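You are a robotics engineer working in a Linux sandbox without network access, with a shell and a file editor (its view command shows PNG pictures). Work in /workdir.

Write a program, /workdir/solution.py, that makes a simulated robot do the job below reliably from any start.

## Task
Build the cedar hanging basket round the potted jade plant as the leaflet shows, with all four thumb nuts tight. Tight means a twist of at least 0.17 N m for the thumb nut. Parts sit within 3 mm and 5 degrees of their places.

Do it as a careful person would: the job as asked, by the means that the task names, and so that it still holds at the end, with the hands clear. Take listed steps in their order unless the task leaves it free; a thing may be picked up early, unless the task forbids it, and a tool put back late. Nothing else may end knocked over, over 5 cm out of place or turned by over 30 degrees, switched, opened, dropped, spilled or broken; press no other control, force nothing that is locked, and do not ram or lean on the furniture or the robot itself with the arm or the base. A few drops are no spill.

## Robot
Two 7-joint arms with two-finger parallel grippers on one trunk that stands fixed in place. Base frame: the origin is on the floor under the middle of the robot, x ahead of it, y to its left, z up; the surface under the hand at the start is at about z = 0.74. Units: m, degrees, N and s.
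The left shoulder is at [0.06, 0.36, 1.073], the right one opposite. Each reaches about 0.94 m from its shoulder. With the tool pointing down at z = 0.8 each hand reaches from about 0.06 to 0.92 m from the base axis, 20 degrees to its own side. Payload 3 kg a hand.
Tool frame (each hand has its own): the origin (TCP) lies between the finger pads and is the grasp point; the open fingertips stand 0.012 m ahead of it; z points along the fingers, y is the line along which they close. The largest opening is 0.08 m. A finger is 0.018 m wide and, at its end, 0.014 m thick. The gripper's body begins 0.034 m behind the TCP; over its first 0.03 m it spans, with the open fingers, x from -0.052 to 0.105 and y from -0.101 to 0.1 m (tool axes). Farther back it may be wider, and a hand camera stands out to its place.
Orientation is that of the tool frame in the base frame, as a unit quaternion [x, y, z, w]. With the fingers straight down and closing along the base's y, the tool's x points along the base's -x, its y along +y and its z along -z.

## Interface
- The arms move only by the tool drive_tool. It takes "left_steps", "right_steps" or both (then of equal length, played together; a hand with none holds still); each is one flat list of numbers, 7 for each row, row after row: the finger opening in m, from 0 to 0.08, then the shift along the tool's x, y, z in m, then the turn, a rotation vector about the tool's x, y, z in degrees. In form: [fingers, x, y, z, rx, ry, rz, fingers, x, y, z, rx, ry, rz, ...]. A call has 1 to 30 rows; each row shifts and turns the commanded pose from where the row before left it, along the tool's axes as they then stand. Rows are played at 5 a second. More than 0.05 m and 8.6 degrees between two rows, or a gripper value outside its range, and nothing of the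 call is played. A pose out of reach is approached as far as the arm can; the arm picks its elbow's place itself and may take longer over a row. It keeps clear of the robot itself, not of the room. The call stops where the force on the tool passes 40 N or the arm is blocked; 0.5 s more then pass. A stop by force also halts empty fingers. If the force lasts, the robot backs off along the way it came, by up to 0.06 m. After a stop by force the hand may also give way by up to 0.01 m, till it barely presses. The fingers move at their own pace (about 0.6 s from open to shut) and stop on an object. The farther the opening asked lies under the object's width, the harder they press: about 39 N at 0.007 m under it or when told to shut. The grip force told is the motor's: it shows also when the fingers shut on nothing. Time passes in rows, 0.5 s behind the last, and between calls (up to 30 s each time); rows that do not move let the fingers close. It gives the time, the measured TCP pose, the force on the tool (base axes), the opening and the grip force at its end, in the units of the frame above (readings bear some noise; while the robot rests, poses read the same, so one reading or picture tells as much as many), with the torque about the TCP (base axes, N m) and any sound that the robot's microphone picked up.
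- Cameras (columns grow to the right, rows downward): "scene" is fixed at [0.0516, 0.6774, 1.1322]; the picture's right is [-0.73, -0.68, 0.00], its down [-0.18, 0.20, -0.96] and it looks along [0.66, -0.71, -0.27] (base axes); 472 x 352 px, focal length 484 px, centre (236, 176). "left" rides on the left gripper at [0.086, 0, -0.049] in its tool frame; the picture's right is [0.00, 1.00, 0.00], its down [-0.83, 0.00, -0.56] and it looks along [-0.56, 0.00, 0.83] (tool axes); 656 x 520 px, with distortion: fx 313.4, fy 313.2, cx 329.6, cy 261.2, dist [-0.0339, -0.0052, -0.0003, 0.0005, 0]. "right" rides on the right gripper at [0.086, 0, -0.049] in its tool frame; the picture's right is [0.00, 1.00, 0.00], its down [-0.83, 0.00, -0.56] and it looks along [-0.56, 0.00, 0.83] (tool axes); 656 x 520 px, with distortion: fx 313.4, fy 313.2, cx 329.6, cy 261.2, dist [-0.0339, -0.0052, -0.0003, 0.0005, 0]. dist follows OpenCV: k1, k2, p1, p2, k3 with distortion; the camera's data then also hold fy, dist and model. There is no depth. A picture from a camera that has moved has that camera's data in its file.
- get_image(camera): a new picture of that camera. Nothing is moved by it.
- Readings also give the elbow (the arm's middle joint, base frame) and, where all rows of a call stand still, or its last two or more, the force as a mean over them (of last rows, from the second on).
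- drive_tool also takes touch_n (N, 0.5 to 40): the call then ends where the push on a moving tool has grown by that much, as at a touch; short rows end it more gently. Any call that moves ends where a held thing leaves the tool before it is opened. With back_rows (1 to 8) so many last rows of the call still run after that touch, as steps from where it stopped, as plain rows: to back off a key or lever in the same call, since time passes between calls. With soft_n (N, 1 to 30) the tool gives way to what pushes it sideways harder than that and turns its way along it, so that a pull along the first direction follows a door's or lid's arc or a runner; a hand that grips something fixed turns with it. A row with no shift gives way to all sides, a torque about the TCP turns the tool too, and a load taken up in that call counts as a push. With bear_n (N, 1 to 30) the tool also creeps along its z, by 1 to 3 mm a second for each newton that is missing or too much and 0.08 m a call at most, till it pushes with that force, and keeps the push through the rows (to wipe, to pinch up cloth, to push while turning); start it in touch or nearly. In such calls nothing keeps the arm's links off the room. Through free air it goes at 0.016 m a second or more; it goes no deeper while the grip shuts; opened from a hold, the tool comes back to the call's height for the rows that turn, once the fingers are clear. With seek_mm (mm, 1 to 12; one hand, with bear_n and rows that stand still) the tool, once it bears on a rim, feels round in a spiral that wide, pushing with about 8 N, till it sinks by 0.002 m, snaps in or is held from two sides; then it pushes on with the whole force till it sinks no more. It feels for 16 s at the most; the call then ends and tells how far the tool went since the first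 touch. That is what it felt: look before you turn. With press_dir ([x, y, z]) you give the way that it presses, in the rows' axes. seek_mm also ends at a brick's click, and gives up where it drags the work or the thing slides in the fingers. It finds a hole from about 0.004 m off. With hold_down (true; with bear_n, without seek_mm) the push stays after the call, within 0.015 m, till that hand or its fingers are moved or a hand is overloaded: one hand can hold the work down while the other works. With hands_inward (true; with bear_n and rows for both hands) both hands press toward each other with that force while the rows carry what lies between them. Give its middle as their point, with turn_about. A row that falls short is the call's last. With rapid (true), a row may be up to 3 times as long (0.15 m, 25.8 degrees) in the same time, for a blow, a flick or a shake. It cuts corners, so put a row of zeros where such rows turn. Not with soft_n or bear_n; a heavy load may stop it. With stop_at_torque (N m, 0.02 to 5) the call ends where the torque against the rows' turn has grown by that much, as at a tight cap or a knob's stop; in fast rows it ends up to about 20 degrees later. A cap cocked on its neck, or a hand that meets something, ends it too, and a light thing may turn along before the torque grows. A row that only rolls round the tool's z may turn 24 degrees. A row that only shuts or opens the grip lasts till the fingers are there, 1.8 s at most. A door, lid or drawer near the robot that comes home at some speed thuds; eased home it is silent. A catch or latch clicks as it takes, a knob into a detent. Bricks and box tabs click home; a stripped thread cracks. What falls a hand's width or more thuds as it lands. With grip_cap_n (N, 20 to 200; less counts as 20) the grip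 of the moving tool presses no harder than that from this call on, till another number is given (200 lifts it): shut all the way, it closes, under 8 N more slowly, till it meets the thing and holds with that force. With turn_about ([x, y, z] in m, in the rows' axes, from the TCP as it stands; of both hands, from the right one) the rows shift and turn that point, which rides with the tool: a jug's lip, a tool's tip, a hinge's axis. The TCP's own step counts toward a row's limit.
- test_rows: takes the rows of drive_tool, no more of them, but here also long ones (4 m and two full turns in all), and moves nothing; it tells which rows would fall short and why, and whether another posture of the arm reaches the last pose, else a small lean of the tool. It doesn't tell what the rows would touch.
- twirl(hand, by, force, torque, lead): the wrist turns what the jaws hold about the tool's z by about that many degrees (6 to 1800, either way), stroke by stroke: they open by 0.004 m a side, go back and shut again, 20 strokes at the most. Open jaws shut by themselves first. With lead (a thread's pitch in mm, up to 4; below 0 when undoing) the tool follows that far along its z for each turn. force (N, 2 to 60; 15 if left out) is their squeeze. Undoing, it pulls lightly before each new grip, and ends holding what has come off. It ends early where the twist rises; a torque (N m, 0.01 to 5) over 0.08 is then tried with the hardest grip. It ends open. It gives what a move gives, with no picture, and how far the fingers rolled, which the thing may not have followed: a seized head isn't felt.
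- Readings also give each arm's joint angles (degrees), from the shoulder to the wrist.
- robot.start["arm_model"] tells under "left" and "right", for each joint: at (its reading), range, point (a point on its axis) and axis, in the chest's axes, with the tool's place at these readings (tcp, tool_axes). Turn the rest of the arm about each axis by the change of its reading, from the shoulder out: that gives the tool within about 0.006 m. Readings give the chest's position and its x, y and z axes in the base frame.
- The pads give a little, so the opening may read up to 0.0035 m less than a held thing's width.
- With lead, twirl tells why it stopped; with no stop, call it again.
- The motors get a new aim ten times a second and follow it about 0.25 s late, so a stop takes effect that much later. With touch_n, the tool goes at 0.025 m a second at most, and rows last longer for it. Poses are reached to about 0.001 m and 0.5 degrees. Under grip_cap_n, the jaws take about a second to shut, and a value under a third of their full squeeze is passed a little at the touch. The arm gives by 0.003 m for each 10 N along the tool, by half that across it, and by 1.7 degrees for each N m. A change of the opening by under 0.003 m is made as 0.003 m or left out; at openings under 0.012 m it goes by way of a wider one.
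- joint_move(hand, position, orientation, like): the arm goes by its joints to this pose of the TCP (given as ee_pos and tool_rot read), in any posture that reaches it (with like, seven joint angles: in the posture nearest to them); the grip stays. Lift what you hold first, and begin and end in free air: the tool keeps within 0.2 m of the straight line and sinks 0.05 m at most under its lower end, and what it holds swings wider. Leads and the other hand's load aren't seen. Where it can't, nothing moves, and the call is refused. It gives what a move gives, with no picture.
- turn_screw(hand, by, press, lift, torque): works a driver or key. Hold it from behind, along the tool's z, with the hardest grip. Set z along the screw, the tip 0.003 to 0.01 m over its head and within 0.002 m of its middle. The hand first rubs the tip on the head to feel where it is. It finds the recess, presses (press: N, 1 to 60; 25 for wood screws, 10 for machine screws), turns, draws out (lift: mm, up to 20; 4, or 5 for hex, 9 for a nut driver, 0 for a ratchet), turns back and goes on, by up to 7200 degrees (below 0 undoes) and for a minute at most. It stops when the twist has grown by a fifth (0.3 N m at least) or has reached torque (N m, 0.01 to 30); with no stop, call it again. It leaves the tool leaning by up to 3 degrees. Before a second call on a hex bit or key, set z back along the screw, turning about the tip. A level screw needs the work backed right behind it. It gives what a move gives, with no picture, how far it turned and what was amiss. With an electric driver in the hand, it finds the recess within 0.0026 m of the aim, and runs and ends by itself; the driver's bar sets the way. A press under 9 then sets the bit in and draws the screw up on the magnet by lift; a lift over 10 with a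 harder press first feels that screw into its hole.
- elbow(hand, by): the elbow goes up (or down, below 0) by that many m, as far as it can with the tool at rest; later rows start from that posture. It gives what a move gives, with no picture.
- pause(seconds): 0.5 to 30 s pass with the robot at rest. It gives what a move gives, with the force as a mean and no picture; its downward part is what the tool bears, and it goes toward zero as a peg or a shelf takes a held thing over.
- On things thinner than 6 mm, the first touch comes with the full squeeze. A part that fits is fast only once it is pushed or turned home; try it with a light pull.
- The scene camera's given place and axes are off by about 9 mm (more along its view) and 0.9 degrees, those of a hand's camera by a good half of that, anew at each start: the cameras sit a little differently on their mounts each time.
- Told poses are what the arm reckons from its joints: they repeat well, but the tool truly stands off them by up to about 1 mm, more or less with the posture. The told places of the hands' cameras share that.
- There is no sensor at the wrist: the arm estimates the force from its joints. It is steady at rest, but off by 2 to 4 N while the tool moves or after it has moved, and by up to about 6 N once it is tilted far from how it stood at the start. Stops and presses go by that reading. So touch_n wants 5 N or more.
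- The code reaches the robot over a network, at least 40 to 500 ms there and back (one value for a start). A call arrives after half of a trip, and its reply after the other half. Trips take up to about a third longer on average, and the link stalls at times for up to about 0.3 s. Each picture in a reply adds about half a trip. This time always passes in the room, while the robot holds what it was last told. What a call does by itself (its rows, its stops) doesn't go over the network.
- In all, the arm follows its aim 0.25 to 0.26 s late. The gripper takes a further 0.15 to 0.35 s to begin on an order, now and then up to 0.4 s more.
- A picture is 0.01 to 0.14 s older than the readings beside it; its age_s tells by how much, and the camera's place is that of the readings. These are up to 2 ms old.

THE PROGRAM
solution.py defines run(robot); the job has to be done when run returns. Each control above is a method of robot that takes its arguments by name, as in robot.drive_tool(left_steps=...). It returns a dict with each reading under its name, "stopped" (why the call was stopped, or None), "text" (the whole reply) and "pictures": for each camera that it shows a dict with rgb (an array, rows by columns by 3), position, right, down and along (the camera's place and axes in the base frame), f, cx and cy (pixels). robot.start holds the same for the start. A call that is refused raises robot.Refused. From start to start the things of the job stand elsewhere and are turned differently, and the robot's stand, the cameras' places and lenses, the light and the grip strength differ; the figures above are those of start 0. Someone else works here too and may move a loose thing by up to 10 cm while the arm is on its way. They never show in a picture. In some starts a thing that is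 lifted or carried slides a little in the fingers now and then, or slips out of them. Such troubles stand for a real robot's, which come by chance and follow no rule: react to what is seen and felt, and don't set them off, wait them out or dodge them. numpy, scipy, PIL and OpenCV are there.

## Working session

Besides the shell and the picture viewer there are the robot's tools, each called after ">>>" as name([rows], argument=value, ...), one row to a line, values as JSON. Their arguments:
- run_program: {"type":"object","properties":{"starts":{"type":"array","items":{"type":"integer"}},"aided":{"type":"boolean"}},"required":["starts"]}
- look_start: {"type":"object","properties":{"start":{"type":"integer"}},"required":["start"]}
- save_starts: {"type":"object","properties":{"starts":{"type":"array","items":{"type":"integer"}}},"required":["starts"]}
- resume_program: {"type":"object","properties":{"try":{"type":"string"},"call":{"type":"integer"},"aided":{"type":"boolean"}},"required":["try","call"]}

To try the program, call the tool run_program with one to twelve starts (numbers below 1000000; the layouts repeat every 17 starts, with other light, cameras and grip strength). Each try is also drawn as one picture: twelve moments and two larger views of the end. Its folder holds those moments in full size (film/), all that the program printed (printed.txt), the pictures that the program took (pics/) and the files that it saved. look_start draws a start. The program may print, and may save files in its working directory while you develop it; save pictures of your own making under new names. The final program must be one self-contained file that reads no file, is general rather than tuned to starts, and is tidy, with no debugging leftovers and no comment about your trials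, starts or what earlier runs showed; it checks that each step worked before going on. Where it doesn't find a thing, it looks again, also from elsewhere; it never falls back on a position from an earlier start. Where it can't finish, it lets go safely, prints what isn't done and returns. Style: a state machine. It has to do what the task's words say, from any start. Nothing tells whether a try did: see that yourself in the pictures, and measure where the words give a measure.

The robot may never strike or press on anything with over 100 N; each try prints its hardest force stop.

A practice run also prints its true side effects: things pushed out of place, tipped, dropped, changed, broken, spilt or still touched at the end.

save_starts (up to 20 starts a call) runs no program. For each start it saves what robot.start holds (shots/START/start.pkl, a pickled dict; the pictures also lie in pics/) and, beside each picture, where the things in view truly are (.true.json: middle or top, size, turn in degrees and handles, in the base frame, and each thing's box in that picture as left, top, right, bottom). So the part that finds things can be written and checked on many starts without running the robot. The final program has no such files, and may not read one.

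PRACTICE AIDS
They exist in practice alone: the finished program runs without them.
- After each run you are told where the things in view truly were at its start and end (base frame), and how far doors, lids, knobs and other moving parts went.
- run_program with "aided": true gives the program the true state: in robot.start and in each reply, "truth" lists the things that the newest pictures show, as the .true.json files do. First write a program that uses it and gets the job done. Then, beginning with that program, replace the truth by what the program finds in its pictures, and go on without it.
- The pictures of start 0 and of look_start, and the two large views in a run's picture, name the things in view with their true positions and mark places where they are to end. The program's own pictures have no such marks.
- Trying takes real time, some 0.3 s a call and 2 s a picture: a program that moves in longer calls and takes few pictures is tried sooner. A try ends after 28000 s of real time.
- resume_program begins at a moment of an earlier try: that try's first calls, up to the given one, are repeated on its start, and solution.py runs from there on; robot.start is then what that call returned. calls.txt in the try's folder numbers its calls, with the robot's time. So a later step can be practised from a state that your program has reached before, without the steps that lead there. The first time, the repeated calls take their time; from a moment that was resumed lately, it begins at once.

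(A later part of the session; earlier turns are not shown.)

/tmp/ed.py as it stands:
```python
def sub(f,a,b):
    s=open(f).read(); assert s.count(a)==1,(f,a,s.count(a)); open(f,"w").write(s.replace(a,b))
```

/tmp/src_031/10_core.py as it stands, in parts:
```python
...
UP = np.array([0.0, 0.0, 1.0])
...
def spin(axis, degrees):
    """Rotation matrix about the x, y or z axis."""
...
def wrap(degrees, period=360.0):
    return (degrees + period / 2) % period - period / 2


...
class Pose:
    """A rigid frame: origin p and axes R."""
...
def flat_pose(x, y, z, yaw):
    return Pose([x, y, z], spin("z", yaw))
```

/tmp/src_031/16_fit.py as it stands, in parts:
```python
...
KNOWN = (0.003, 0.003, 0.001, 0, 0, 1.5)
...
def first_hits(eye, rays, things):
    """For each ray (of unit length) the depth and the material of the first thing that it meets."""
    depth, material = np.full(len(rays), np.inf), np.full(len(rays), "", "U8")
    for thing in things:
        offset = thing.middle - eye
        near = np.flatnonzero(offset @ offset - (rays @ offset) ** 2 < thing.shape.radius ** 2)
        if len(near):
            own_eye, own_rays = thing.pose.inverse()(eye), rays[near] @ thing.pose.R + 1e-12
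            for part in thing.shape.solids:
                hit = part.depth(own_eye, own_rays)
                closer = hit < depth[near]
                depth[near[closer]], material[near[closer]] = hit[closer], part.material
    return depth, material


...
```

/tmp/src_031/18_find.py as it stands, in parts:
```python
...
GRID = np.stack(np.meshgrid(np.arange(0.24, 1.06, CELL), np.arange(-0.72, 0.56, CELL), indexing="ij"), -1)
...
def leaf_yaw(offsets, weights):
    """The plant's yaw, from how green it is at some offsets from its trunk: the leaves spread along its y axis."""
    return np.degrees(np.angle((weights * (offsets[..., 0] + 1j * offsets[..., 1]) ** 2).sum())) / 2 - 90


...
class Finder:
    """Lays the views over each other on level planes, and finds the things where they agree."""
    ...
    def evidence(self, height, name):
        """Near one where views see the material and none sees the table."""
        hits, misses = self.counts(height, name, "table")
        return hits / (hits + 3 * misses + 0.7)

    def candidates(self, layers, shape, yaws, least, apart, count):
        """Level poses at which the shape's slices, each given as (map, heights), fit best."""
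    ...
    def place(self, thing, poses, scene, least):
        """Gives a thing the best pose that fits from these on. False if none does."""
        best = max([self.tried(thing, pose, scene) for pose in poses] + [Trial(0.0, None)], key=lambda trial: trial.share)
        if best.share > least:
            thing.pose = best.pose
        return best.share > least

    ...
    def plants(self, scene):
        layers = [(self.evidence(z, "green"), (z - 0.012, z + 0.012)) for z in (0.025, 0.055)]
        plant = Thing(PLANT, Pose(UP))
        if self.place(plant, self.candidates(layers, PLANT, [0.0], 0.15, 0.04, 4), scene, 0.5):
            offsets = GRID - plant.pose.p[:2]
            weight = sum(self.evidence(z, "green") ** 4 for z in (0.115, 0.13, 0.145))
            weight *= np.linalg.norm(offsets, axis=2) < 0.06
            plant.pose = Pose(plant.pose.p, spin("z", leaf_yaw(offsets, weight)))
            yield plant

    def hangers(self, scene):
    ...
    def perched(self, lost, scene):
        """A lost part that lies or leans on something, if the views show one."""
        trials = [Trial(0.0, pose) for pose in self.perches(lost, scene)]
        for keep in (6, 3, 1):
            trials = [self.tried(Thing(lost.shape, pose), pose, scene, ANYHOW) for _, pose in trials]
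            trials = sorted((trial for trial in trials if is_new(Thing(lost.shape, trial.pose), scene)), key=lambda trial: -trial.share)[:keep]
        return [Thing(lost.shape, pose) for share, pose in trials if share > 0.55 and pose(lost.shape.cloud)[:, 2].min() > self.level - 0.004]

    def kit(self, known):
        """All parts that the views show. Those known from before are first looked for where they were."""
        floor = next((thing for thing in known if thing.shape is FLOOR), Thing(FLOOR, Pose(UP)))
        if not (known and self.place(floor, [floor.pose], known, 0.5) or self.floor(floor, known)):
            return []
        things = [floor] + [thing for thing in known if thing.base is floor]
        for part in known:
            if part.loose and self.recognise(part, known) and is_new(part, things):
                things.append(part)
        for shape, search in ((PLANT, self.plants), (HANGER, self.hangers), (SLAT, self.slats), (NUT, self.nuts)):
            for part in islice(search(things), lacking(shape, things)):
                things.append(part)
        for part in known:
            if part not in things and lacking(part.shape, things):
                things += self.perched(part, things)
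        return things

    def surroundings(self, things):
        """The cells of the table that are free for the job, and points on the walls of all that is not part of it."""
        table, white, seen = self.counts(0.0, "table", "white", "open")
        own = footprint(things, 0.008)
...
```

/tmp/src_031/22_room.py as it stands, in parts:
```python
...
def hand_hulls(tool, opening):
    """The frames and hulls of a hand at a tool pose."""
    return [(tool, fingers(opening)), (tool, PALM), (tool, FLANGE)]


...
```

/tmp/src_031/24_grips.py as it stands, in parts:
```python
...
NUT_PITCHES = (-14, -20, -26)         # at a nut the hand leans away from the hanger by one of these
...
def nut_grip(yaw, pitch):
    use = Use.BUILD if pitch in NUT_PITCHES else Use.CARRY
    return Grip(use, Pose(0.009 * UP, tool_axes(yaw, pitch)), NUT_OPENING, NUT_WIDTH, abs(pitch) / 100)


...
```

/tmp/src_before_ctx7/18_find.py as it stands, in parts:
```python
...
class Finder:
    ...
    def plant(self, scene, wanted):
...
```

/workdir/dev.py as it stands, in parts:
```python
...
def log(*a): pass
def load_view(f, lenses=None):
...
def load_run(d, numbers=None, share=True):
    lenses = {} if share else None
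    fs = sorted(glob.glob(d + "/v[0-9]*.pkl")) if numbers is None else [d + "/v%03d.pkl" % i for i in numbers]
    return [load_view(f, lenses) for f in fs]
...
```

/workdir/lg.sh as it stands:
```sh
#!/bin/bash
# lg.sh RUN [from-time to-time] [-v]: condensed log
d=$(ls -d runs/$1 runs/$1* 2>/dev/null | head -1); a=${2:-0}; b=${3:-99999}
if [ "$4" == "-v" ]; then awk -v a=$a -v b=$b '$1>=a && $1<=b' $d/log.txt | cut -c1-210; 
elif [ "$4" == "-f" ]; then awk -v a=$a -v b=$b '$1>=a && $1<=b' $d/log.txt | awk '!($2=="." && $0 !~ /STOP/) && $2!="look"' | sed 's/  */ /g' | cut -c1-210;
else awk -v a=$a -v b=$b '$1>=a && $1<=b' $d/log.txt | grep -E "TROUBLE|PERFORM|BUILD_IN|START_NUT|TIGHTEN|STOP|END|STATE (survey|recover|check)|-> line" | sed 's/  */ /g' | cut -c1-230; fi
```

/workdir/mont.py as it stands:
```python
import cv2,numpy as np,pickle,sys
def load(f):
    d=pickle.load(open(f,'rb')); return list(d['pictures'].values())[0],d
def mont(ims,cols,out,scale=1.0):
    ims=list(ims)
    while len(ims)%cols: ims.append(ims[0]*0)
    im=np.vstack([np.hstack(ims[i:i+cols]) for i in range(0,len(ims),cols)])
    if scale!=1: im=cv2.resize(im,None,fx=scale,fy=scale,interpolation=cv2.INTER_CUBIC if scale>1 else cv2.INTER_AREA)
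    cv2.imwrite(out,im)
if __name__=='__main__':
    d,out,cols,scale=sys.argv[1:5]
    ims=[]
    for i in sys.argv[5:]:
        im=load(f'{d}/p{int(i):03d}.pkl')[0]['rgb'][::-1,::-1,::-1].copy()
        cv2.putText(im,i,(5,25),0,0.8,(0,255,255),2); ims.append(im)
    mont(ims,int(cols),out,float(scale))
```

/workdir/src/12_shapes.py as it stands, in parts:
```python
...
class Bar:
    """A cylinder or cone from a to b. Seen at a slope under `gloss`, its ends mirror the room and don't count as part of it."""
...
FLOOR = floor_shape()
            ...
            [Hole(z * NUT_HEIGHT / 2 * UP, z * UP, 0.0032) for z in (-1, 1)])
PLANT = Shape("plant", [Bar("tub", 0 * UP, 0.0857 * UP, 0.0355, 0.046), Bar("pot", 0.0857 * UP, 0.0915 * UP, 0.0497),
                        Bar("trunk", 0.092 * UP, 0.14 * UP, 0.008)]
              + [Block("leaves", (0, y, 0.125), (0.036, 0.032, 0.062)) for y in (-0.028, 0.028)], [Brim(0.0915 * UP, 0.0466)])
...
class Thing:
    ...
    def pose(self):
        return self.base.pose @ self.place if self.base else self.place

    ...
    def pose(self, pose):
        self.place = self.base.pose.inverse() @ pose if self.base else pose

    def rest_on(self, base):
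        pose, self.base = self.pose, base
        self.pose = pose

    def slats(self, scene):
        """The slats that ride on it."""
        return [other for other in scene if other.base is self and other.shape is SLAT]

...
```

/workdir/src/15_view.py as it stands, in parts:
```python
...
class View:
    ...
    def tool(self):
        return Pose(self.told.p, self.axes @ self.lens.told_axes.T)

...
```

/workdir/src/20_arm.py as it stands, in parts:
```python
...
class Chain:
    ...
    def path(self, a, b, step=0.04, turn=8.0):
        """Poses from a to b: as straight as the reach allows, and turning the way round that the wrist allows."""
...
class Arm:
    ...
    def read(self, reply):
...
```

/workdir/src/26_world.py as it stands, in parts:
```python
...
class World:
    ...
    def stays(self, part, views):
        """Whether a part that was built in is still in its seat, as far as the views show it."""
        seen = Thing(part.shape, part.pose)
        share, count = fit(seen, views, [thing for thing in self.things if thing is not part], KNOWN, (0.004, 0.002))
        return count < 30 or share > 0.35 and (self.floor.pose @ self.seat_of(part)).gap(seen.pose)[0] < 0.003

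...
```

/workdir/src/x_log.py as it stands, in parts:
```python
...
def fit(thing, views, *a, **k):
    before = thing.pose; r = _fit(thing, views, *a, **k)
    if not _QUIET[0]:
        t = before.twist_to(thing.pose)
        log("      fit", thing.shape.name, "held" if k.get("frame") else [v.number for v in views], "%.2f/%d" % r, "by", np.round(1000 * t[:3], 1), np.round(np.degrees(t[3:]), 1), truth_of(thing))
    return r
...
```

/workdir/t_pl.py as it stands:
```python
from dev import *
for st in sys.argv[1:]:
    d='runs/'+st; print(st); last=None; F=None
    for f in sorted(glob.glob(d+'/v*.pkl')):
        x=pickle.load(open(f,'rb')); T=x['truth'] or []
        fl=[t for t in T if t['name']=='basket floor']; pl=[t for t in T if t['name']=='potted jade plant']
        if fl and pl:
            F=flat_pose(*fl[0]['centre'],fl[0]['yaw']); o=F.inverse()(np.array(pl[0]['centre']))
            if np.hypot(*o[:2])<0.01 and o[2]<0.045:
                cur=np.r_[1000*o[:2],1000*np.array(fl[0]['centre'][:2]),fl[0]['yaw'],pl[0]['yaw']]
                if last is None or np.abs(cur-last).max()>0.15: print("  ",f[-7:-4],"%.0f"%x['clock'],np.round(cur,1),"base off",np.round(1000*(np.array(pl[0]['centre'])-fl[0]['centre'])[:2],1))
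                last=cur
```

```bash
cd /workdir && cat > /tmp/e1.py <<'EOF'
import sys; sys.path.insert(0,'/tmp')
from ed import sub
sub("src/12_shapes.py",'''Bar("tub", 0 * UP''','''Bar("pot wall", 0 * UP''')
sub("src/16_fit.py",'''    """For each ray (of unit length) the depth and the material of the first thing that it meets."""''','''    """For each ray (of unit length) the depth and the material (its first word) of the first thing that it meets."""''')
sub("src/16_fit.py",'''hit[closer], part.material
''','''hit[closer], part.material.split()[0]
''')
sub("src/18_find.py",'''        if self.place(plant, self.candidates(layers, PLANT, [0.0], 0.15, 0.04, 4), scene, 0.5):
            offsets = GRID - plant.pose.p[:2]
            weight = sum(self.evidence(z, "green") ** 4 for z in (0.115, 0.13, 0.145))
            weight *= np.linalg.norm(offsets, axis=2) < 0.06
            plant.pose = Pose(plant.pose.p, spin("z", leaf_yaw(offsets, weight)))
            yield plant
''','''        if self.place(plant, self.candidates(layers, PLANT, [0.0], 0.15, 0.04, 4), scene, 0.45):
            yield plant

    def turn_by_leaves(self, plant):
        """The pot is round, so only the leaves tell the plant's yaw."""
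        top = plant.pose(0.13 * UP)
        offsets = GRID - top[:2]
        weight = sum(self.evidence(top[2] + z - self.level, "green") ** 4 for z in (-0.015, 0, 0.015))
        yaw = leaf_yaw(offsets, weight * (np.linalg.norm(offsets, axis=2) < 0.06))
        plant.pose = plant.pose @ flat_pose(0, 0, 0, wrap(yaw - plant.pose.yaw, 180))
''')
sub("src/18_find.py",'''                things += self.perched(part, things)
        return things
''','''                things += self.perched(part, things)
        for part in things:
            if part.shape is PLANT and part.loose:
                self.turn_by_leaves(part)
        return things
''')
EOF
python3 /tmp/e1.py; cat > /tmp/d5.py <<'EOF'
import sys; sys.path.insert(0,"/workdir")
from dev import *
d="/workdir/runs/031_start1019"
for a in (59,125,201):
    V=load_run(d,range(a,a+18)); W=V[0].world; T=Finder(V,0.7397).kit(W); p=next(t for t in T if t.shape is PLANT); print(len(T),p.pose.p,p.pose.yaw,p.pose.tilt)
EOF
python3 /tmp/d5.py; for s in 1003 1004 1015 1016 1019; do echo $s; grep -A40 "STATE check" runs/031_start$s/log.txt | grep "fit\|look" | sed 's/  */ /g' | cut -d' ' -f3- | tr '\n' ';' | cut -c1-1200; echo; done
```

```text
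13 [ 0.3697 -0.1581  0.7397] -51.26597178780825 0.0
13 [ 0.369  -0.1591  0.7403] -53.40492776049262 0.47810262604649906
13 [ 0.3624 -0.161   0.7408] -55.74107696962316 2.0868789086576376
1003
look 142 left;look 143 right;fit floor [143] 0.79/235 by [ 0.3 -0.3 0. ] [0. 0. 0.2] ;fit floor [142, 143] 0.84/237 by [-0.6 -0.6 -0.4] [ 0. 0. -0.3] ;fit plant [142, 143] 0.71/112 by [ 0.9 -0.3 0.2] [ 0. 0. -0.] ;fit hanger [142, 143] 0.59/480 by [ 2.6 0.7 -0.5] [0. 0. 0.1] ;fit slat [142, 143] 0.85/13 by [-0.5 -0.7 0.1] [ 0. 0. -0.1] ;fit slat [142, 143] 0.97/31 by [0.1 1.8 0. ] [ 0. 0. -0.3] ;fit slat [142, 143] 0.91/54 by [0.5 0.9 0.3] [0. 0. 0.3] ;fit slat [142, 143] 0.93/70 by [1.1 1.7 0.7] [ 0. 0. -0.] ;fit slat [142, 143] 0.90/29 by [0.7 0.8 0.1] [0. 0. 0.4] ;fit slat [142, 143] 0.92/53 by [0.4 0.5 0.5] [0. 0. 0.4] ;fit nut [142, 143] 0.92/145 by [0.6 0.3 0.6] [ 0. 0. -0.] ;fit nut [142, 143] 0.89/158 by [ 0.7 0.3 -0. ] [ 0. 0. -0.] ;fit nut [142, 143] 0.83/135 by [0.2 0.1 0.5] [ 0. 0. -0.] ;fit nut [142, 143] 0.78/103 by [0.7 0.5 0.5] [0. 0. 0.] ;

1004
look 144 left;look 145 right;fit floor [145] 0.77/230 by [-0.9 1. -0.2] [0. 0. 0.3] ;fit floor [144, 145] 0.70/253 by [ 0.3 -1.1 -0.5] [ 0. 0. -0.2] ;fit plant [144, 145] 0.75/122 by [ 0.9 -0.8 0.2] [0. 0. 0.] ;fit hanger [144, 145] 0.59/536 by [-1. 0.4 1.3] [0. 0. 0.2] ;fit slat [144, 145] 0.69/13 by [1.8 0.2 0. ] [ 0. 0. -0.1] ;fit slat [144, 145] 1.00/6 by [ 1.1 -0.1 0. ] [ 0. 0. -0.1] ;fit slat [144, 145] 0.70/30 by [ 1.1 0.1 -0. ] [0. 0. 0.5] ;fit slat [144, 145] 0.77/43 by [0.6 0.2 1.1] [ 0. 0. -0.2] ;fit slat [144, 145] 0.65/46 by [-0.6 0.5 0.8] [0. 0. 0.4] ;fit slat [144, 145] 0.86/58 by [-0.2 0.9 0.2] [0. 0. 0.1] ;fit nut [144, 145] 0.92/145 by [0.1 0.6 1.3] [ 0. 0. -0.] ;fit nut [144, 145] 0.61/145 by [ 0.2 -0.4 0.4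] [0. 0. 0.] ;fit nut [144, 145] 0.78/129 by [-0.8 -0.1 2. ] [ 0. 0. -0.] ;fit nut [144, 145] 0.82/117 by [-0.4 1. 1.6] [0. 0. 0.] ;

1015
look 161 left;look 162 right;fit floor [162] 0.87/222 by [-0.7 0.5 -0. ] [0. 0. 0.2] ;fit floor [161, 162] 0.78/248 by [-0. -0.5 -0.5] [ 0. 0. -0.] ;fit plant [161, 162] 0.72/122 by [ 0.7 -0.5 0.1] [ 0. 0. -0.] ;fit hanger [161, 162] 0.68/464 by [-0.5 -0.4 0.4] [0. 0. 0.1] ;fit slat [161, 162] 0.95/39 by [-0.2 0.3 0.9] [0. 0. 0.2] ;fit slat [161, 162] 0.81/21 by [ 0.7 1.5 -0. ] [ 0. 0. -0.9] ;fit slat [161, 162] 0.81/16 by [0.1 0.1 0.1] [0. 0. 0.7] ;fit slat [161, 162] 0.93/42 by [-0.2 0.1 0.7] [ 0. 0. -0.] ;fit slat [161, 162] 0.85/48 by [0.3 0.7 0.4] [ 0. 0. -0.] ;fit slat [161, 162] 0.89/54 by [-0.1 0.5 0. ] [0. 0. 0.1] ;fit nut [161, 162] 0.73/118 by [-0.2 -0.2 0.7] [0. 0. 0.] ;fit nut [161, 162] 0.74/89 by [ 0.5 0.2 -0.1] [0. 0. 0.] ;fit nut [161, 162] 0.88/146 by [-0.3 0.1 0.6] [ 0. 0. -0.] ;fit nut [161, 162] 0.87/145 by [-0.1 -0.1 1.1] [0. 0. 0.] ;

1016
look 197 left;look 198 right;fit floor [198] 0.71/263 by [-0.5 -0.3 0.1] [0. 0. 0.] ;fit floor [197, 198] 0.60/283 by [-0. -0.3 -0.2] [0. 0. 0.1] ;fit slat [197, 198] 0.87/38 by [0.2 0.3 0.5] [0. 0. 0.3] ;fit slat [197, 198] 0.86/14 by [0.8 0.2 0.1] [0. 0. 0.1] ;fit slat [197, 198] 0.81/36 by [-0.2 -0.3 0.2] [ 0. 0. -0.1] ;fit slat [197, 198] 0.82/56 by [ 0. 0.2 -0.1] [ 0. 0. -0.3] ;fit slat [197, 198] 0.92/51 by [-1.6 -1.6 0. ] [0. 0. 0.3] ;fit plant [197, 198] 0.68/120 by [ 2.2 -0.7 1.4] [ 0. 0. -0.] ;fit hanger [197, 198] 0.59/482 by [ 0.2 -0.3 0.2] [ 0. 0. -0.3] ;fit nut [197, 198] 0.82/109 by [-0.2 -0.1 0.5] [ 0. 0. -0.] ;fit nut [197, 198] 0.68/96 by [ 0.5 0.2 -0.2] [0. 0. 0.] ;fit slat [197, 198] 0.82/62 by [0.1 0.6 0.3] [0. 0. 0.1] ;fit nut [197, 198] 0.92/145 by [0.1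 0.1 1.5] [0. 0. 0.] ;fit nut [197, 198] 0.90/145 by [-0.1 0.1 0.2] [ 0. 0. -0.] ;

1019
look 301 left;look 302 right;fit floor [302] 0.82/248 by [-0.3 0.8 0.5] [0. 0. 0.1] ;fit floor [301, 302] 0.76/258 by [ 0.3 -1. -0.2] [ 0. 0. -0.2] ;fit slat [301, 302] 0.95/41 by [-0.7 1. 0.8] [0. 0. 0.8] ;fit slat [301, 302] 0.77/13 by [ 1.4 1.2 -0. ] [ 0. 0. -0.1] ;fit slat [301, 302] 0.76/41 by [0.7 0.6 1.1] [0. 0. 0.2] ;fit slat [301, 302] 0.91/57 by [0.6 1.4 0. ] [ 0. 0. -0.1] ;fit slat [301, 302] 0.71/38 by [-1.9 -1.6 -0.1] [0. 0. 0.2] ;fit slat [301, 302] 0.80/41 by [ 0.2 -0. 0.1] [ 0. 0. -0.] ;fit hanger [301, 302] 0.63/515 by [-0.7 -1.3 0.7] [0. 0. 0.4] ;fit nut [301, 302] 0.72/92 by [ 1.1 -0.4 -0.3] [0. 0. 0.] ;fit nut [301, 302] 0.76/124 by [-0.2 0.5 0.5] [ 0. 0. -0.] ;fit plant [301, 302] 0.60/120 by [ 0.5 -0.3 -0.2] [0. 0. 0.] ;fit nut [301, 302] 0.87/135 by [ 0. -0.1 1.3] [ 0. 0. -0.] ;fit nut [301, 302] 0.83/145 by [-0.3 -0.6 1.3] [0. 0. 0.] ;
```

```bash
cd /workdir && python3 t_pl.py 029_start8 029_start9 029_start11 029_start15 030_start1 030_start2 030_start3 030_start4 | cut -c1-110; ls runs/031_start1019 | grep -v "^[sv][0-9]"; grep -c leant runs/03*/log.txt
```

```text
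029_start8
   136 768 [  0.   0. 611. -78. -96. -95.] base off [0. 0.]
   150 834 [ -1.   -0.1 611.  -78.  -96.  -95. ] base off [0. 1.]
   155 1093 [ -0.1   1.  610.  -76.  -96.  -95. ] base off [1. 0.]
   161 1128 [ -1.   -0.1 611.  -77.  -96.  -95. ] base off [0. 1.]
   165 1380 [  0.   0. 607. -75. -98. -97.] base off [0. 0.]
   175 1648 [  1.    0.1 607.  -76.  -98.  -97. ] base off [ 0. -1.]
   186 1918 [ -0.2   1.  607.  -76.  -99.  -97. ] base off [1. 0.]
029_start9
   160 771 [  0.   0. 549. -41.  90.  91.] base off [0. 0.]
   174 833 [ -1.   0. 549. -41.  90.  91.] base off [ 0. -1.]
   178 1095 [  1.   0. 550. -39.  89.  90.] base off [0. 1.]
   208 1234 [  1.  -1. 549. -39.  90.  90.] base off [1. 1.]
   212 1518 [  0.1  -1.  544.  -36.   85.   85. ] base off [1. 0.]
   224 1792 [  0.1  -1.  543.  -37.   84.   84. ] base off [1. 0.]
   235 2043 [  0.2  -2.  543.  -38.   84.   85. ] base off [2. 0.]
029_start11
   109 598 [ -1.   1. 571. -59. -90. -89.] base off [1. 1.]
   111 614 [  0.  -1. 571. -59. -90. -89.] base off [-1.  0.]
   126 681 [  0.   0. 570. -59. -90. -89.] base off [0. 0.]
   130 954 [  1.   0. 571. -59. -90. -90.] base off [ 0. -1.]
   136 987 [  0.   0. 571. -60. -90. -90.] base off [0. 0.]
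   140 1220 [  0.   0. 569. -60. -91. -91.] base off [0. 0.]
   150 1496 [  2.    0.1 569.  -61.  -92.  -92. ] base off [ 0. -2.]
   160 1756 [  1.9   1.1 569.  -62.  -93.  -91. ] base off [ 1. -2.]
029_start15
   104 569 [  -1.    -0.2  550.  -141.  -100.   -99. ] base off [0. 1.]
   121 638 [  -0.8   -1.2  550.  -141.  -100.   -99. ] base off [-1.  1.]
   125 879 [  -0.8   -1.2  551.  -139.  -101.  -100. ] base off [-1.  1.]
   132 919 [  -1.    -0.2  551.  -138.  -101.  -100. ] base off [0. 1.]
   136 1156 [   0.4   -1.9  550.  -135.  -103.  -102. ] base off [-2.  0.]
   143 1190 [   0.2   -1.   549.  -135.  -103.  -102. ] base off [-1.  0.]
   147 1414 [   1.9    0.4  549.  -135.  -103.  -101. ] base off [ 0. -2.]
   154 1447 [   1.2   -0.7  549.  -136.  -103.  -101. ] base off [-1. -1.]
   178 1764 [   0.5    2.2  549.  -136.  -103.  -102. ] base off [ 2. -1.]
030_start1
   120 572 [   1.1    0.9  511.  -119.   -85.   -86. ] base off [ 1. -1.]
   122 586 [   1.    -0.1  511.  -119.   -85.   -85. ] base off [ 0. -1.]
   180 842 [   0.    0.  511. -120.  -86.  -85.] base off [0. 0.]
030_start2
   099 490 [   0.1    1.   511.  -140.   -85.   -85. ] base off [1. 0.]
   129 627 [  -1.     0.1  511.  -141.   -85.   -85. ] base off [0. 1.]
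030_start3
030_start4
   139 686 [   0.   -1.  550. -119.  -90.   91.] base off [-1.  0.]
   160 785 [  -1.   -1.  550. -119.  -90.   91.] base off [-1.  1.]
calls.txt
film
film.png
log.txt
pics
printed.txt
solution.py
runs/030_start1/log.txt:0
runs/030_start2/log.txt:0
runs/030_start3/log.txt:0
runs/030_start4/log.txt:0
runs/031_start1003/log.txt:0
runs/031_start1004/log.txt:0
runs/031_start1015/log.txt:0
runs/031_start1016/log.txt:0
runs/031_start1017/log.txt:7
runs/031_start1019/log.txt:0
```

```bash
cd /workdir && sed -i 's/return count < 30 or share > 0.35 and (self.floor.pose @ self.seat_of(part)).gap(seen.pose)\[0\] < 0.003/return count < 30 or share > 0.35 and (self.floor.pose @ self.seat_of(part)).gap(seen.pose)[0] < 0.0045/' src/26_world.py && cat > t_drift.py <<'EOF'
from dev import *
for d in sorted(sum([glob.glob("runs/%s*"%a) for a in sys.argv[1:]],[])):
    L=open(d+"/log.txt").read().split("\n"); tag=None; print(d); out=[]
    for l in L:
        w=l.split()
        if len(w)<2: continue
        if w[1] in ("TIGHTEN","START_NUT") or w[1]=="BUILD_IN" and "hanger" in l: tag=w[1][0]; out.append("\n  "+(l[8:50] if tag=="T" else tag))
        if w[1]=="STATE" and w[2] in ("survey","check"): tag=None
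        if w[1]=="look" and tag:
            v=load_view(d+"/v%03d.pkl"%int(w[2])); W=v.world; p=next(t for t in W if t.shape is PLANT); fl=next(t for t in W if t.shape is FLOOR)
            if np.linalg.norm((v.tool.p-fl.pose.p)[:2])>0.17: continue
            p.rest_on(fl); s0,c0=fit(fl,[v],W,KNOWN,(0.006,0.003,0.0015),riders=fl.slats(W)); s,c=fit(p,[v],W,(0.003,0.003,0,0,0,0),(0.006,0.003,0.0015))
            o=1000*(p.pose.p-fl.pose.p); out.append("%s(%.1f,%.1f)"%(w[2],*o[:2]))
    print(*out)
EOF
python3 t_drift.py 031_start1003 031_start1015 031_start1016 031_start1019 | cut -c1-200
```

```text
runs/031_start1003

  B 94(-1.4,-1.1) 95(-0.9,-1.3) 96(-0.9,-1.3) 97(-0.0,-0.5) 98(-0.7,-1.6) 99(-1.0,-1.3) 100(-1.8,-0.6) 
  S 104(-1.0,-0.3) 105(-1.5,0.3) 106(-0.0,0.2) 107(-2.5,1.1) 
  TIGHTEN [ 0.6167 -0.1717  0.8486] 108(-2.2,0.9) 109(-0.0,0.2) 110(-2.0,1.7) 
  S 114(-0.0,0.2) 115(1.5,1.5) 116(-1.0,-0.3) 117(-1.9,-0.6) 
  TIGHTEN [ 0.6012 -0.0141  0.8474] 118(-1.4,0.1) 119(-0.0,0.2) 120(-1.5,-0.8) 
  S 124(0.5,-1.7) 125(-0.0,0.2) 126(-0.0,0.2) 127(0.7,-0.6) 
  TIGHTEN [ 0.4423 -0.0215  0.8471] 128(0.5,-0.4) 129(-0.0,0.2) 130(1.0,-0.8) 
  S 134(0.1,0.8) 135(-0.0,0.2) 136(-0.0,0.2) 137(0.7,1.2) 138(-0.3,0.4) 
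  TIGHTEN [ 0.447  -0.1799  0.849 ] 139(-0.2,0.4) 140(-1.4,0.1) 141(1.5,1.9)
runs/031_start1015

  B 96(-0.1,0.4) 97(0.1,0.2) 98(0.4,-0.0) 99(0.2,0.3) 
  S 103(-0.1,0.0) 104(0.3,-0.9) 105(0.3,-0.9) 106(0.3,-0.9) 107(-0.8,0.6) 
  TIGHTEN [ 0.6027 -0.2263  0.849 ] 108(-0.4,0.0) 109(0.3,-0.9) 110(-0.5,0.4) 
  S 114(-0.3,-1.0) 115(0.2,-0.9) 116(0.2,-0.9) 117(0.2,-0.9) 118(1.2,0.5) 
  TIGHTEN [ 0.6161 -0.0678  0.8484] 119(-1.4,-1.9) 120(0.2,-0.9) 121(-2.0,-2.6) 
  S 125(1.0,-2.5) 126(0.2,-0.9) 127(0.2,-0.9) 128(1.6,-3.1) 129(-0.1,0.4) 
  TIGHTEN [ 0.4593 -0.0515  0.8487] 148(1.0,-2.8) 149(2.2,-2.6) 150(-0.2,-2.8) 
  S 154(1.9,-0.9) 155(0.2,-0.9) 156(2.6,2.1) 157(1.4,-1.7) 
  TIGHTEN [ 0.4416 -0.2105  0.8488] 158(1.5,-1.2) 159(1.7,0.1) 160(0.4,-1.6)
runs/031_start1016

  B 109(0.4,1.7) 110(0.5,1.3) 111(0.4,1.5) 112(0.2,1.6) 113(0.2,1.3) 
  S 117(-0.3,1.2) 118(0.4,0.3) 119(0.4,0.3) 120(-0.3,1.0) 
  TIGHTEN [ 0.6099 -0.1595  0.8479] 121(-1.2,1.7) 122(0.4,0.3) 123(-0.8,1.8) 
  S 124(0.8,2.6) 125(0.4,0.3) 126(0.4,0.3) 127(-0.3,0.3) 128(0.4,0.3) 129(0.4,0.3) 130(0.4,0.3) 131(-0.9,-0.2) 
  TIGHTEN [ 0.6126 -0.0006  0.8481] 132(-1.3,-0.4) 133(0.4,0.3) 
  TIGHTEN [0.6131 0.0002 0.8481] 152(-0.4,0.4) 153(0.4,0.3) 154(0.3,-1.2) 
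  S 158(0.4,0.3) 159(0.4,0.3) 160(0.4,0.3) 161(2.4,-0.1) 
  TIGHTEN [0.4542 0.005  0.8477] 162(2.5,-0.6) 163(2.1,1.6) 
  TIGHTEN [0.4534 0.0063 0.8482] 182(2.6,-0.8) 183(0.4,0.3) 184(2.2,-1.1) 
  S 185(0.4,0.3) 188(2.4,0.8) 189(0.4,0.3) 190(0.4,0.3) 191(0.4,0.3) 192(4.5,3.7) 193(3.6,1.3) 
  TIGHTEN [ 0.4444 -0.1513  0.8484] 194(2.9,0.9) 195(5.1,4.0) 196(2.7,0.6)
runs/031_start1019

  B 230(0.3,1.2) 231(0.3,1.0) 232(0.4,1.0) 233(-0.3,1.3) 
  S 237(0.1,0.5) 238(0.4,0.2) 239(0.4,0.2) 240(0.4,0.2) 241(-0.5,1.5) 
  TIGHTEN [ 0.6219 -0.1449  0.8482] 242(0.0,0.8) 243(0.4,0.2) 244(-0.7,1.4) 
  S 245(1.5,3.3) 246(0.4,0.2) 247(0.4,0.2) 248(-0.1,-0.5) 249(0.4,0.2) 250(0.3,0.8) 251(0.4,0.2) 252(-1.1,-1.6) 
  TIGHTEN [0.6353 0.0133 0.8486] 253(-1.8,-2.5) 254(0.4,0.2) 255(-2.6,-2.1) 
  S 259(-1.1,-1.9) 
  S 281(-1.4,-0.6) 282(0.4,0.2) 283(0.4,0.2) 284(0.4,0.2) 285(0.4,0.2) 286(-0.6,-2.2) 
  TIGHTEN [0.4765 0.0305 0.8486] 287(-0.6,-2.2) 288(0.4,0.2) 289(-0.1,-2.9) 
  S 293(0.4,0.2) 294(0.4,0.2) 295(0.4,0.2) 296(0.4,0.2) 297(-1.3,-1.1) 
  TIGHTEN [ 0.4557 -0.1266  0.8479] 298(-0.4,-0.7) 299(0.4,0.2) 300(0.1,-0.6)
```

```bash
cd /workdir && ./lg.sh 031_start1017 | cut -c1-200 | grep -v "line_up" | head -60; cat runs/031_start1017/printed.txt | cut -c1-200
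```

```text
 0.0 STATE survey call 0
 61.8 PERFORM left BUILD nut [0.4552 0.0029 0.7476] yaw 0 -> [ 0.39 -0. 0.7476] yaw 0 open 0.035
 104.2 . 53 l [ 0.3892 -0.0003 0.7559] yaw -60.1 tilt 14.5 F [0.7 0.4 0.8] Tz -0.03 w 0.0239 g21 q [ 38 30 7 144 -3 -8 -13] el 0.04 STOP stopped in row 5 (left hand): the force on the tool changed by 
 107.5 PERFORM right BUILD plant [ 0.4906 -0.2014 0.7396] yaw -100 -> [ 0.48 -0.39 0.7396] yaw -100 open 0.040
 129.5 . 68 r [ 0.4799 -0.3896 0.87 ] yaw -10.6 tilt 0.8 F [ 0.1 -0.9 -1.3] Tz -0.05 w 0.0165 g21 q [ -9 2 5 152 -2 26 8] el -0.00 STOP stopped in row 5 (right hand): the force on the tool changed by 
 133.1 PERFORM left BUILD nut [ 0.5023 -0.0037 0.7476] yaw 0 -> [0.54 0.06 0.7476] yaw 0 open 0.035
 160.0 PERFORM right BUILD nut [ 0.5379 -0.0623 0.7476] yaw 0 -> [ 0.39 -0.15 0.7476] yaw 0 open 0.035
 182.8 . 102 r [ 0.3905 -0.1492 0.7573] yaw 40.2 tilt 14.8 F [-0.6 -1.5 4.1] Tz 0.06 w 0.0239 g21 q [ 31 25 -2 160 -11 -20 0] el -0.02 STOP stopped in row 5 (right hand): the force on the tool changed
 186.3 PERFORM left CARRY slat [0.5985 0.0021 0.7496] yaw 91 -> [0.6 0.15 0.7496] yaw 91 open 0.032
 191.5 . 106 r [ 0.469 -0.3345 0.9883] yaw 19.0 tilt 7.2 F [0.4 0.1 0.6] Tz 0.02 w 0.0349 g0 q [-126 32 126 154 -34 44 9] el -0.14 STOP stopped in row 11 (right hand): the arm was blocked (forearm on 
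 191.5 TROUBLE the right hand was stopped: stopped in row 11 (right hand): the arm was blocked (forearm on something outside); the commanded pose is now the measured one | site:2358 perform:2028 take:
 191.5 STATE recover call 106
 194.9 . 108 r [ 0.4677 -0.3335 1.0104] yaw 19.4 tilt 6.8 F [0.9 0.1 1.3] Tz -0.15 w 0.0428 g0 q [-129 33 131 152 -32 48 8] el -0.14 STOP stopped in row 2 (right hand): the arm was blocked (forearm on
 194.9 TROUBLE the right hand was stopped: stopped in row 2 (right hand): the arm was blocked (forearm on something outside); the commanded pose is now the measured one | recover:2399 free:2239 let_go
 194.9 STATE recover call 108
 198.7 . 110 r [ 0.4663 -0.3325 1.0324] yaw 19.7 tilt 6.5 F [-0.5 -0.9 1.9] Tz -0.03 w 0.051 g0 q [-132 34 137 151 -29 52 6] el -0.13 STOP stopped in row 2 (right hand): the arm was blocked (forearm o
 198.7 TROUBLE the right hand was stopped: stopped in row 2 (right hand): the arm was blocked (forearm on something outside); the commanded pose is now the measured one | recover:2399 free:2239 let_go
 198.7 STATE recover call 110
 202.2 . 112 r [ 0.4663 -0.3315 1.0667] yaw 19.9 tilt 6.3 F [-1.2 -0.9 1.5] Tz 0.06 w 0.0589 g0 q [-135 35 141 148 -26 57 4] el -0.13 STOP stopped in row 3 (right hand): the arm was blocked (forearm o
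 202.2 TROUBLE the right hand was stopped: stopped in row 3 (right hand): the arm was blocked (forearm on something outside); the commanded pose is now the measured one | recover:2399 free:2239 let_go
 202.2 STATE recover call 112
 202.2 STATE survey call 112
 280.8 PERFORM left CARRY slat [0.5986 0.0021 0.7496] yaw 91 -> [0.6 0.15 0.7496] yaw 91 open 0.032
 318.7 PERFORM right SLIDE floor [ 0.7387 -0.086 0.7396] yaw -88 -> [ 0.55 -0.1 0.7396] yaw -90 open 0.032
 344.4 BUILD_IN left BUILD slat [0.6006 0.1496 0.7496] yaw 91 -> [ 0.471 -0.0994 0.782 ] yaw 90 open 0.032
 373.4 . 210 l [ 0.4724 -0.0943 0.8384] yaw -89.7 tilt 15.7 F [-1. 0.5 -3.2] Tz 0.03 w 0.0197 g21 q [ 31 38 22 101 -27 59 -22] el 0.06 STOP stopped in row 5 (left hand): the force on the tool changed 
 378.0 . 214 l [ 0.4712 -0.094 0.834 ] yaw -89.7 tilt 21.1 F [-0.4 0.7 -2.8] Tz 0.05 w 0.0197 g21 q [ 34 40 20 96 -28 66 -22] el 0.05 STOP stopped in row 5 (left hand): the force on the tool changed b
 389.4 BUILD_IN left BUILD slat [0.6826 0.1558 0.7496] yaw 92 -> [ 0.632 -0.0998 0.782 ] yaw 90 open 0.025
 421.3 BUILD_IN left BUILD slat [0.421 0.2181 0.7496] yaw 43 -> [ 0.5513 -0.0196 0.8013] yaw 1 open 0.032
 447.0 . 257 l [ 0.5575 -0.0214 0.8347] yaw -179.5 tilt 16.0 F [-0.6 0.6 0.3] Tz 0.08 w 0.0197 g21 q [ 18 32 20 116 -46 27 -106] el 0.05 STOP stopped in row 6 (left hand): the force on the tool change
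 457.9 BUILD_IN left BUILD slat [0.7274 0.2203 0.7496] yaw 91 -> [ 0.5539 -0.1801 0.8019] yaw 1 open 0.032
 493.2 BUILD_IN left BUILD slat [0.7805 0.1445 0.7496] yaw 85 -> [ 0.473 -0.1015 0.8219] yaw 91 open 0.032
 525.7 PERFORM left RAKE slat [0.8506 0.1428 0.7496] yaw 93 -> [0.8007 0.1404 0.7496] yaw 93 open 0.060
 541.8 BUILD_IN left BUILD slat [0.7984 0.1436 0.7501] yaw 86 -> [ 0.6329 -0.0988 0.8217] yaw 91 open 0.032
 574.1 BUILD_IN right BUILD plant [ 0.4804 -0.39 0.7396] yaw -100 -> [ 0.5529 -0.0993 0.7511] yaw -89 open 0.040
 617.4 BUILD_IN right BUILD hanger [ 0.7675 -0.3851 0.7396] yaw 52 -> [ 0.5517 -0.1011 0.8319] yaw 91 open 0.030
 656.6 START_NUT right BUILD nut [ 0.3896 -0.1499 0.7476] yaw 0 -> [ 0.633 -0.1797 0.8441] yaw 136 open 0.035
 679.3 . 395 r [ 0.4751 -0.1821 0.8963] yaw 49.4 tilt 26.1 F [0.5 0.2 0.3] Tz -0.09 w 0.0245 g21 q [-77 52 82 151 -90 29 28] el -0.27 STOP stopped in row 13 (right hand): the arm was blocked (forearm 
 679.3 TROUBLE the right hand was stopped: stopped in row 13 (right hand): the arm was blocked (forearm on something outside); the commanded pose is now the measured one | nuts:2385 start_nut:2169 lin
 679.3 STATE recover call 395
 680.3 TROUBLE there is no room to put the nut down | recover:2399 free:2236 put_away:2248
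 680.3 STATE recover call 397
 684.3 . 400 r [ 0.4749 -0.1818 0.8628] yaw 49.4 tilt 26.1 F [-0.8 0.4 2.9] Tz -0.18 w 0.0245 g21 q [-72 53 74 149 -98 27 33] el -0.27 STOP stopped in row 9 (right hand): the force on the tool changed
 687.6 STATE survey call 402
 773.8 START_NUT right BUILD nut [ 0.4774 -0.1839 0.8498] yaw 50 -> [ 0.6328 -0.1796 0.8441] yaw 76 open 0.035
 785.0 TROUBLE the nut lies otherwise than was thought | nuts:2385 start_nut:2168 take:1987 reach_for:1964
 785.0 TROUBLE no way to turn the nut the right way up | upright:2351 toward_upright:1736
 785.0 STATE recover call 465
 788.7 STATE survey call 467
 873.9 TROUBLE no way to turn the nut the right way up | upright:2351 toward_upright:1736
 873.9 STATE recover call 523
 873.9 STATE survey call 523
 962.8 TROUBLE no way to turn the nut the right way up | upright:2351 toward_upright:1736
 975.1 END cpu 66
Trouble (bring the basket's floor within reach): the right hand was stopped: stopped in row 11 (right hand): the arm was blocked (forearm on something outside); the commanded pose is now the measured 
Trouble (free the hands): the right hand was stopped: stopped in row 2 (right hand): the arm was blocked (forearm on something outside); the commanded pose is now the measured one
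Trouble (free the hands): the right hand was stopped: stopped in row 2 (right hand): the arm was blocked (forearm on something outside); the commanded pose is now the measured one
Trouble (free the hands): the right hand was stopped: stopped in row 3 (right hand): the arm was blocked (forearm on something outside); the commanded pose is now the measured one
Trouble (put the nuts on and tighten them): the right hand was stopped: stopped in row 13 (right hand): the arm was blocked (forearm on something outside); the commanded pose is now the measured one
Trouble (free the hands): there is no room to put the nut down
Trouble (put the nuts on and tighten them): the nut lies otherwise than was thought
Trouble (turn fallen parts the right way up): no way to turn the nut the right way up
Trouble (turn fallen parts the right way up): no way to turn the nut the right way up
Trouble (turn fallen parts the right way up): no way to turn the nut the right way up
Not done: 4 x nut not built in
Not done: 4 x nut not tight
```

```bash
cd /workdir && ./lg.sh 031_start1017 660 690 -v | sed 's/  */ /g' | cut -c1-170 | grep -v "held 0\.[01]"; python3 - <<'EOF'
from dev import *
for p in NUT_PITCHES:
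    T=Pose([0,0,0.008])@nut_grip(0,p).pose; print(p,[round(f(h.corners)[:,2].min(),4) for f,h in hand_hulls(T,0.035)])
EOF
```

```text
 661.4 . 385 r [ 0.3896 -0.1492 0.9511] yaw 0.0 tilt 26.2 F [-0.7 -1.4 2.4] Tz -0.06 w 0.0347 g0 q [-124 22 152 164 -64 25 85] el -0.06 {'hardest press of base, trunk or 
 662.3 . 386 r [ 0.3896 -0.1492 0.9512] yaw 0.0 tilt 26.2 F [-0.8 -1.2 2.5] Tz -0.07 w 0.0347 g0 q [-124 22 152 164 -64 25 85] el -0.06 {'hardest press of base, trunk or 
 665.7 . 387 r [ 0.389 -0.1501 0.8171] yaw -0.1 tilt 25.8 F [ 1.5 -0.5 2.4] Tz -0.01 w 0.0347 g0 q [ -59 54 78 158 -116 58 112] el -0.26 {'hardest press of base, trunk or
 665.7 look 130 right
 665.7 fit nut [130] 0.99/82 by [-0. -0.2 0. ] [ 0. 0. -0.] 
 665.7 fit nut [130] 0.99/82 by [ 0.2 -0. -0.2] [ 0. 0. -0.] 
 665.7 fit nut [130] 0.99/82 by [ 0. -0. -0.] [ 0. 0. -0.] 
 670.0 . 389 r [ 0.3898 -0.1494 0.7567] yaw 0.1 tilt 26.1 F [-0.5 -1. 2.3] Tz -0.01 w 0.0347 g0 q [ -55 68 67 155 -130 68 111] el -0.29 {'hardest press of base, trunk or 
 670.0 look 131 right
 670.0 fit nut [131] 0.72/57 by [0.1 0.1 0.4] [0. 0. 0.] 
 670.0 fit nut [130, 131] 0.88/137 by [-0.8 -0.1 0.2] [ 0. 0. -0.] 
 671.5 . 391 r [ 0.3904 -0.1495 0.7557] yaw 0.1 tilt 26.1 F [ 0.1 -0.9 1.3] Tz 0.03 w 0.0245 g21 q [ -54 68 67 155 -130 68 111] el -0.29 {'hardest press of base, trunk or
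 673.7 . 392 r [ 0.3898 -0.15 0.7762] yaw 0.1 tilt 26.1 F [-1.5 -0.9 2.4] Tz -0.04 w 0.0245 g21 q [ -57 67 70 156 -126 68 110] el -0.29 {'hardest press of base, trunk or 
 673.7 look 132 right
 673.7 fit nut held 0.90/20 by [-0.3 0.1 0.9] [0.1 0. 0. ] 
 673.7 fit nut held 0.90/20 by [-2. 0.1 9.5] [ 0.1 -1.2 0.1] 
 673.7 LINE_UP 
 675.4 . 394 r [ 0.3901 -0.15 0.7763] yaw 0.1 tilt 26.1 F [-1.4 0.4 2.3] Tz -0.27 w 0.0245 g21 q [ -49 51 68 155 -122 55 118] el -0.24 {'hardest press of base, trunk or a
 679.3 . 395 r [ 0.4751 -0.1821 0.8963] yaw 49.4 tilt 26.1 F [0.5 0.2 0.3] Tz -0.09 w 0.0245 g21 q [-77 52 82 151 -90 29 28] el -0.27 STOP stopped in row 13 (right hand):
 679.3 TROUBLE the right hand was stopped: stopped in row 13 (right hand): the arm was blocked (forearm on something outside); the commanded pose is now the measured one 
 679.3 STATE recover call 395
 680.3 . 396 r [ 0.4751 -0.1821 0.8964] yaw 49.4 tilt 26.1 F [ 0.8 -0.1 0.2] Tz -0.08 w 0.0245 g21 q [-77 52 82 151 -90 29 28] el -0.27 {'hardest press of base, trunk or 
 680.3 look 133 right
 680.3 fit nut held 0.65/20 by [-0.1 -0.1 -0.2] [-0.4 0.4 0. ] 
 680.3 fit nut held 0.63/19 by [-1.4 -1.4 8.3] [ 0.3 -0.1 0.1] 
 680.3 PUT_AWAY 
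 680.3 TROUBLE there is no room to put the nut down | recover:2399 free:2236 put_away:2248
 680.3 STATE recover call 397
 681.8 . 398 r [ 0.4751 -0.1821 0.8964] yaw 49.4 tilt 26.1 F [0.5 0. 0.3] Tz -0.09 w 0.0245 g21 q [-77 52 82 151 -90 29 28] el -0.27 {'hardest press of base, trunk or arm
 681.8 look 134 right
 681.8 fit nut held 0.62/21 by [-0.1 0. 0. ] [-0. 0.2 0.1] 
 684.3 . 400 r [ 0.4749 -0.1818 0.8628] yaw 49.4 tilt 26.1 F [-0.8 0.4 2.9] Tz -0.18 w 0.0245 g21 q [-72 53 74 149 -98 27 33] el -0.27 STOP stopped in row 9 (right hand):
 686.1 . 401 r [ 0.4753 -0.1824 0.8828] yaw 49.4 tilt 26.1 F [-0.8 0.5 -0.2] Tz -0.30 w 0.0325 g0 q [-75 51 78 150 -93 28 30] el -0.27 {'hardest press of base, trunk or a
 687.6 . 402 r [ 0.4748 -0.1822 0.9227] yaw 49.4 tilt 26.1 F [-0.1 -0.2 0.5] Tz -0.07 w 0.0325 g0 q [-81 50 88 152 -83 30 24] el -0.26 {'hardest press of base, trunk or a
 687.6 STATE survey call 402
-14 [np.float64(0.002), np.float64(0.037), np.float64(0.0993)]
-20 [np.float64(0.0014), np.float64(0.0249), np.float64(0.0867)]
-26 [np.float64(0.0009), np.float64(0.0128), np.float64(0.0733)]
```

```bash
cd /workdir && sed -n 217,254p src/12_shapes.py; ls runs/031_start1017/s0[45]*; grep -A14 "^  962.8" runs/031_start1017/log.txt | grep " nut " ; ./lg.sh 031_start1017 776 786 -v | grep "fit\|look" | sed 's/  */ /g' | cut -c1-120 | tail -8; python3 dev.py 031_start1017 2 0.8 153
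```

```text
class Thing:
    """A part of the kit. It rides on its base: the floor once it is built in, an arm while it is held."""

    def __init__(self, shape, pose, base=None):
        self.shape, self.base = shape, base
        self.pose = pose

    @property
    def pose(self):
        return self.base.pose @ self.place if self.base else self.place

    @pose.setter
    def pose(self, pose):
        self.place = self.base.pose.inverse() @ pose if self.base else pose

    def rest_on(self, base):
        pose, self.base = self.pose, base
        self.pose = pose

    def slats(self, scene):
        """The slats that ride on it."""
        return [other for other in scene if other.base is self and other.shape is SLAT]

    @property
    def loose(self):
        return self.base is None and self.shape is not FLOOR

    @property
    def upright(self):
        return self.pose.tilt < 30

    @property
    def middle(self):
        return self.pose(self.shape.middle)

    @property
    def cloud(self):
        return self.pose(self.shape.cloud)
runs/031_start1017/s0402.pkl
runs/031_start1017/s0460.pkl
runs/031_start1017/s0465.pkl
runs/031_start1017/s0467.pkl
runs/031_start1017/s0523.pkl
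runs/031_start1017/s0576.pkl
  962.8        nut [0.5403 0.0605 0.7476] 0 0 
  962.8        nut [0.3891 0.0003 0.7476] 0 0 
  962.8        nut [0.4619 0.0592 0.7476] 0 0 
  962.8        nut [ 0.4762 -0.1833  0.8508] 53 33 
  962.8 TROUBLE no way to turn the nut the right way up | upright:2351 toward_upright:1736
 785.0 look 153 right
 785.0 fit nut [153] 0.85/75 by [-1.2 1.8 0.1] [10.5 20.1 -1. ] 
```

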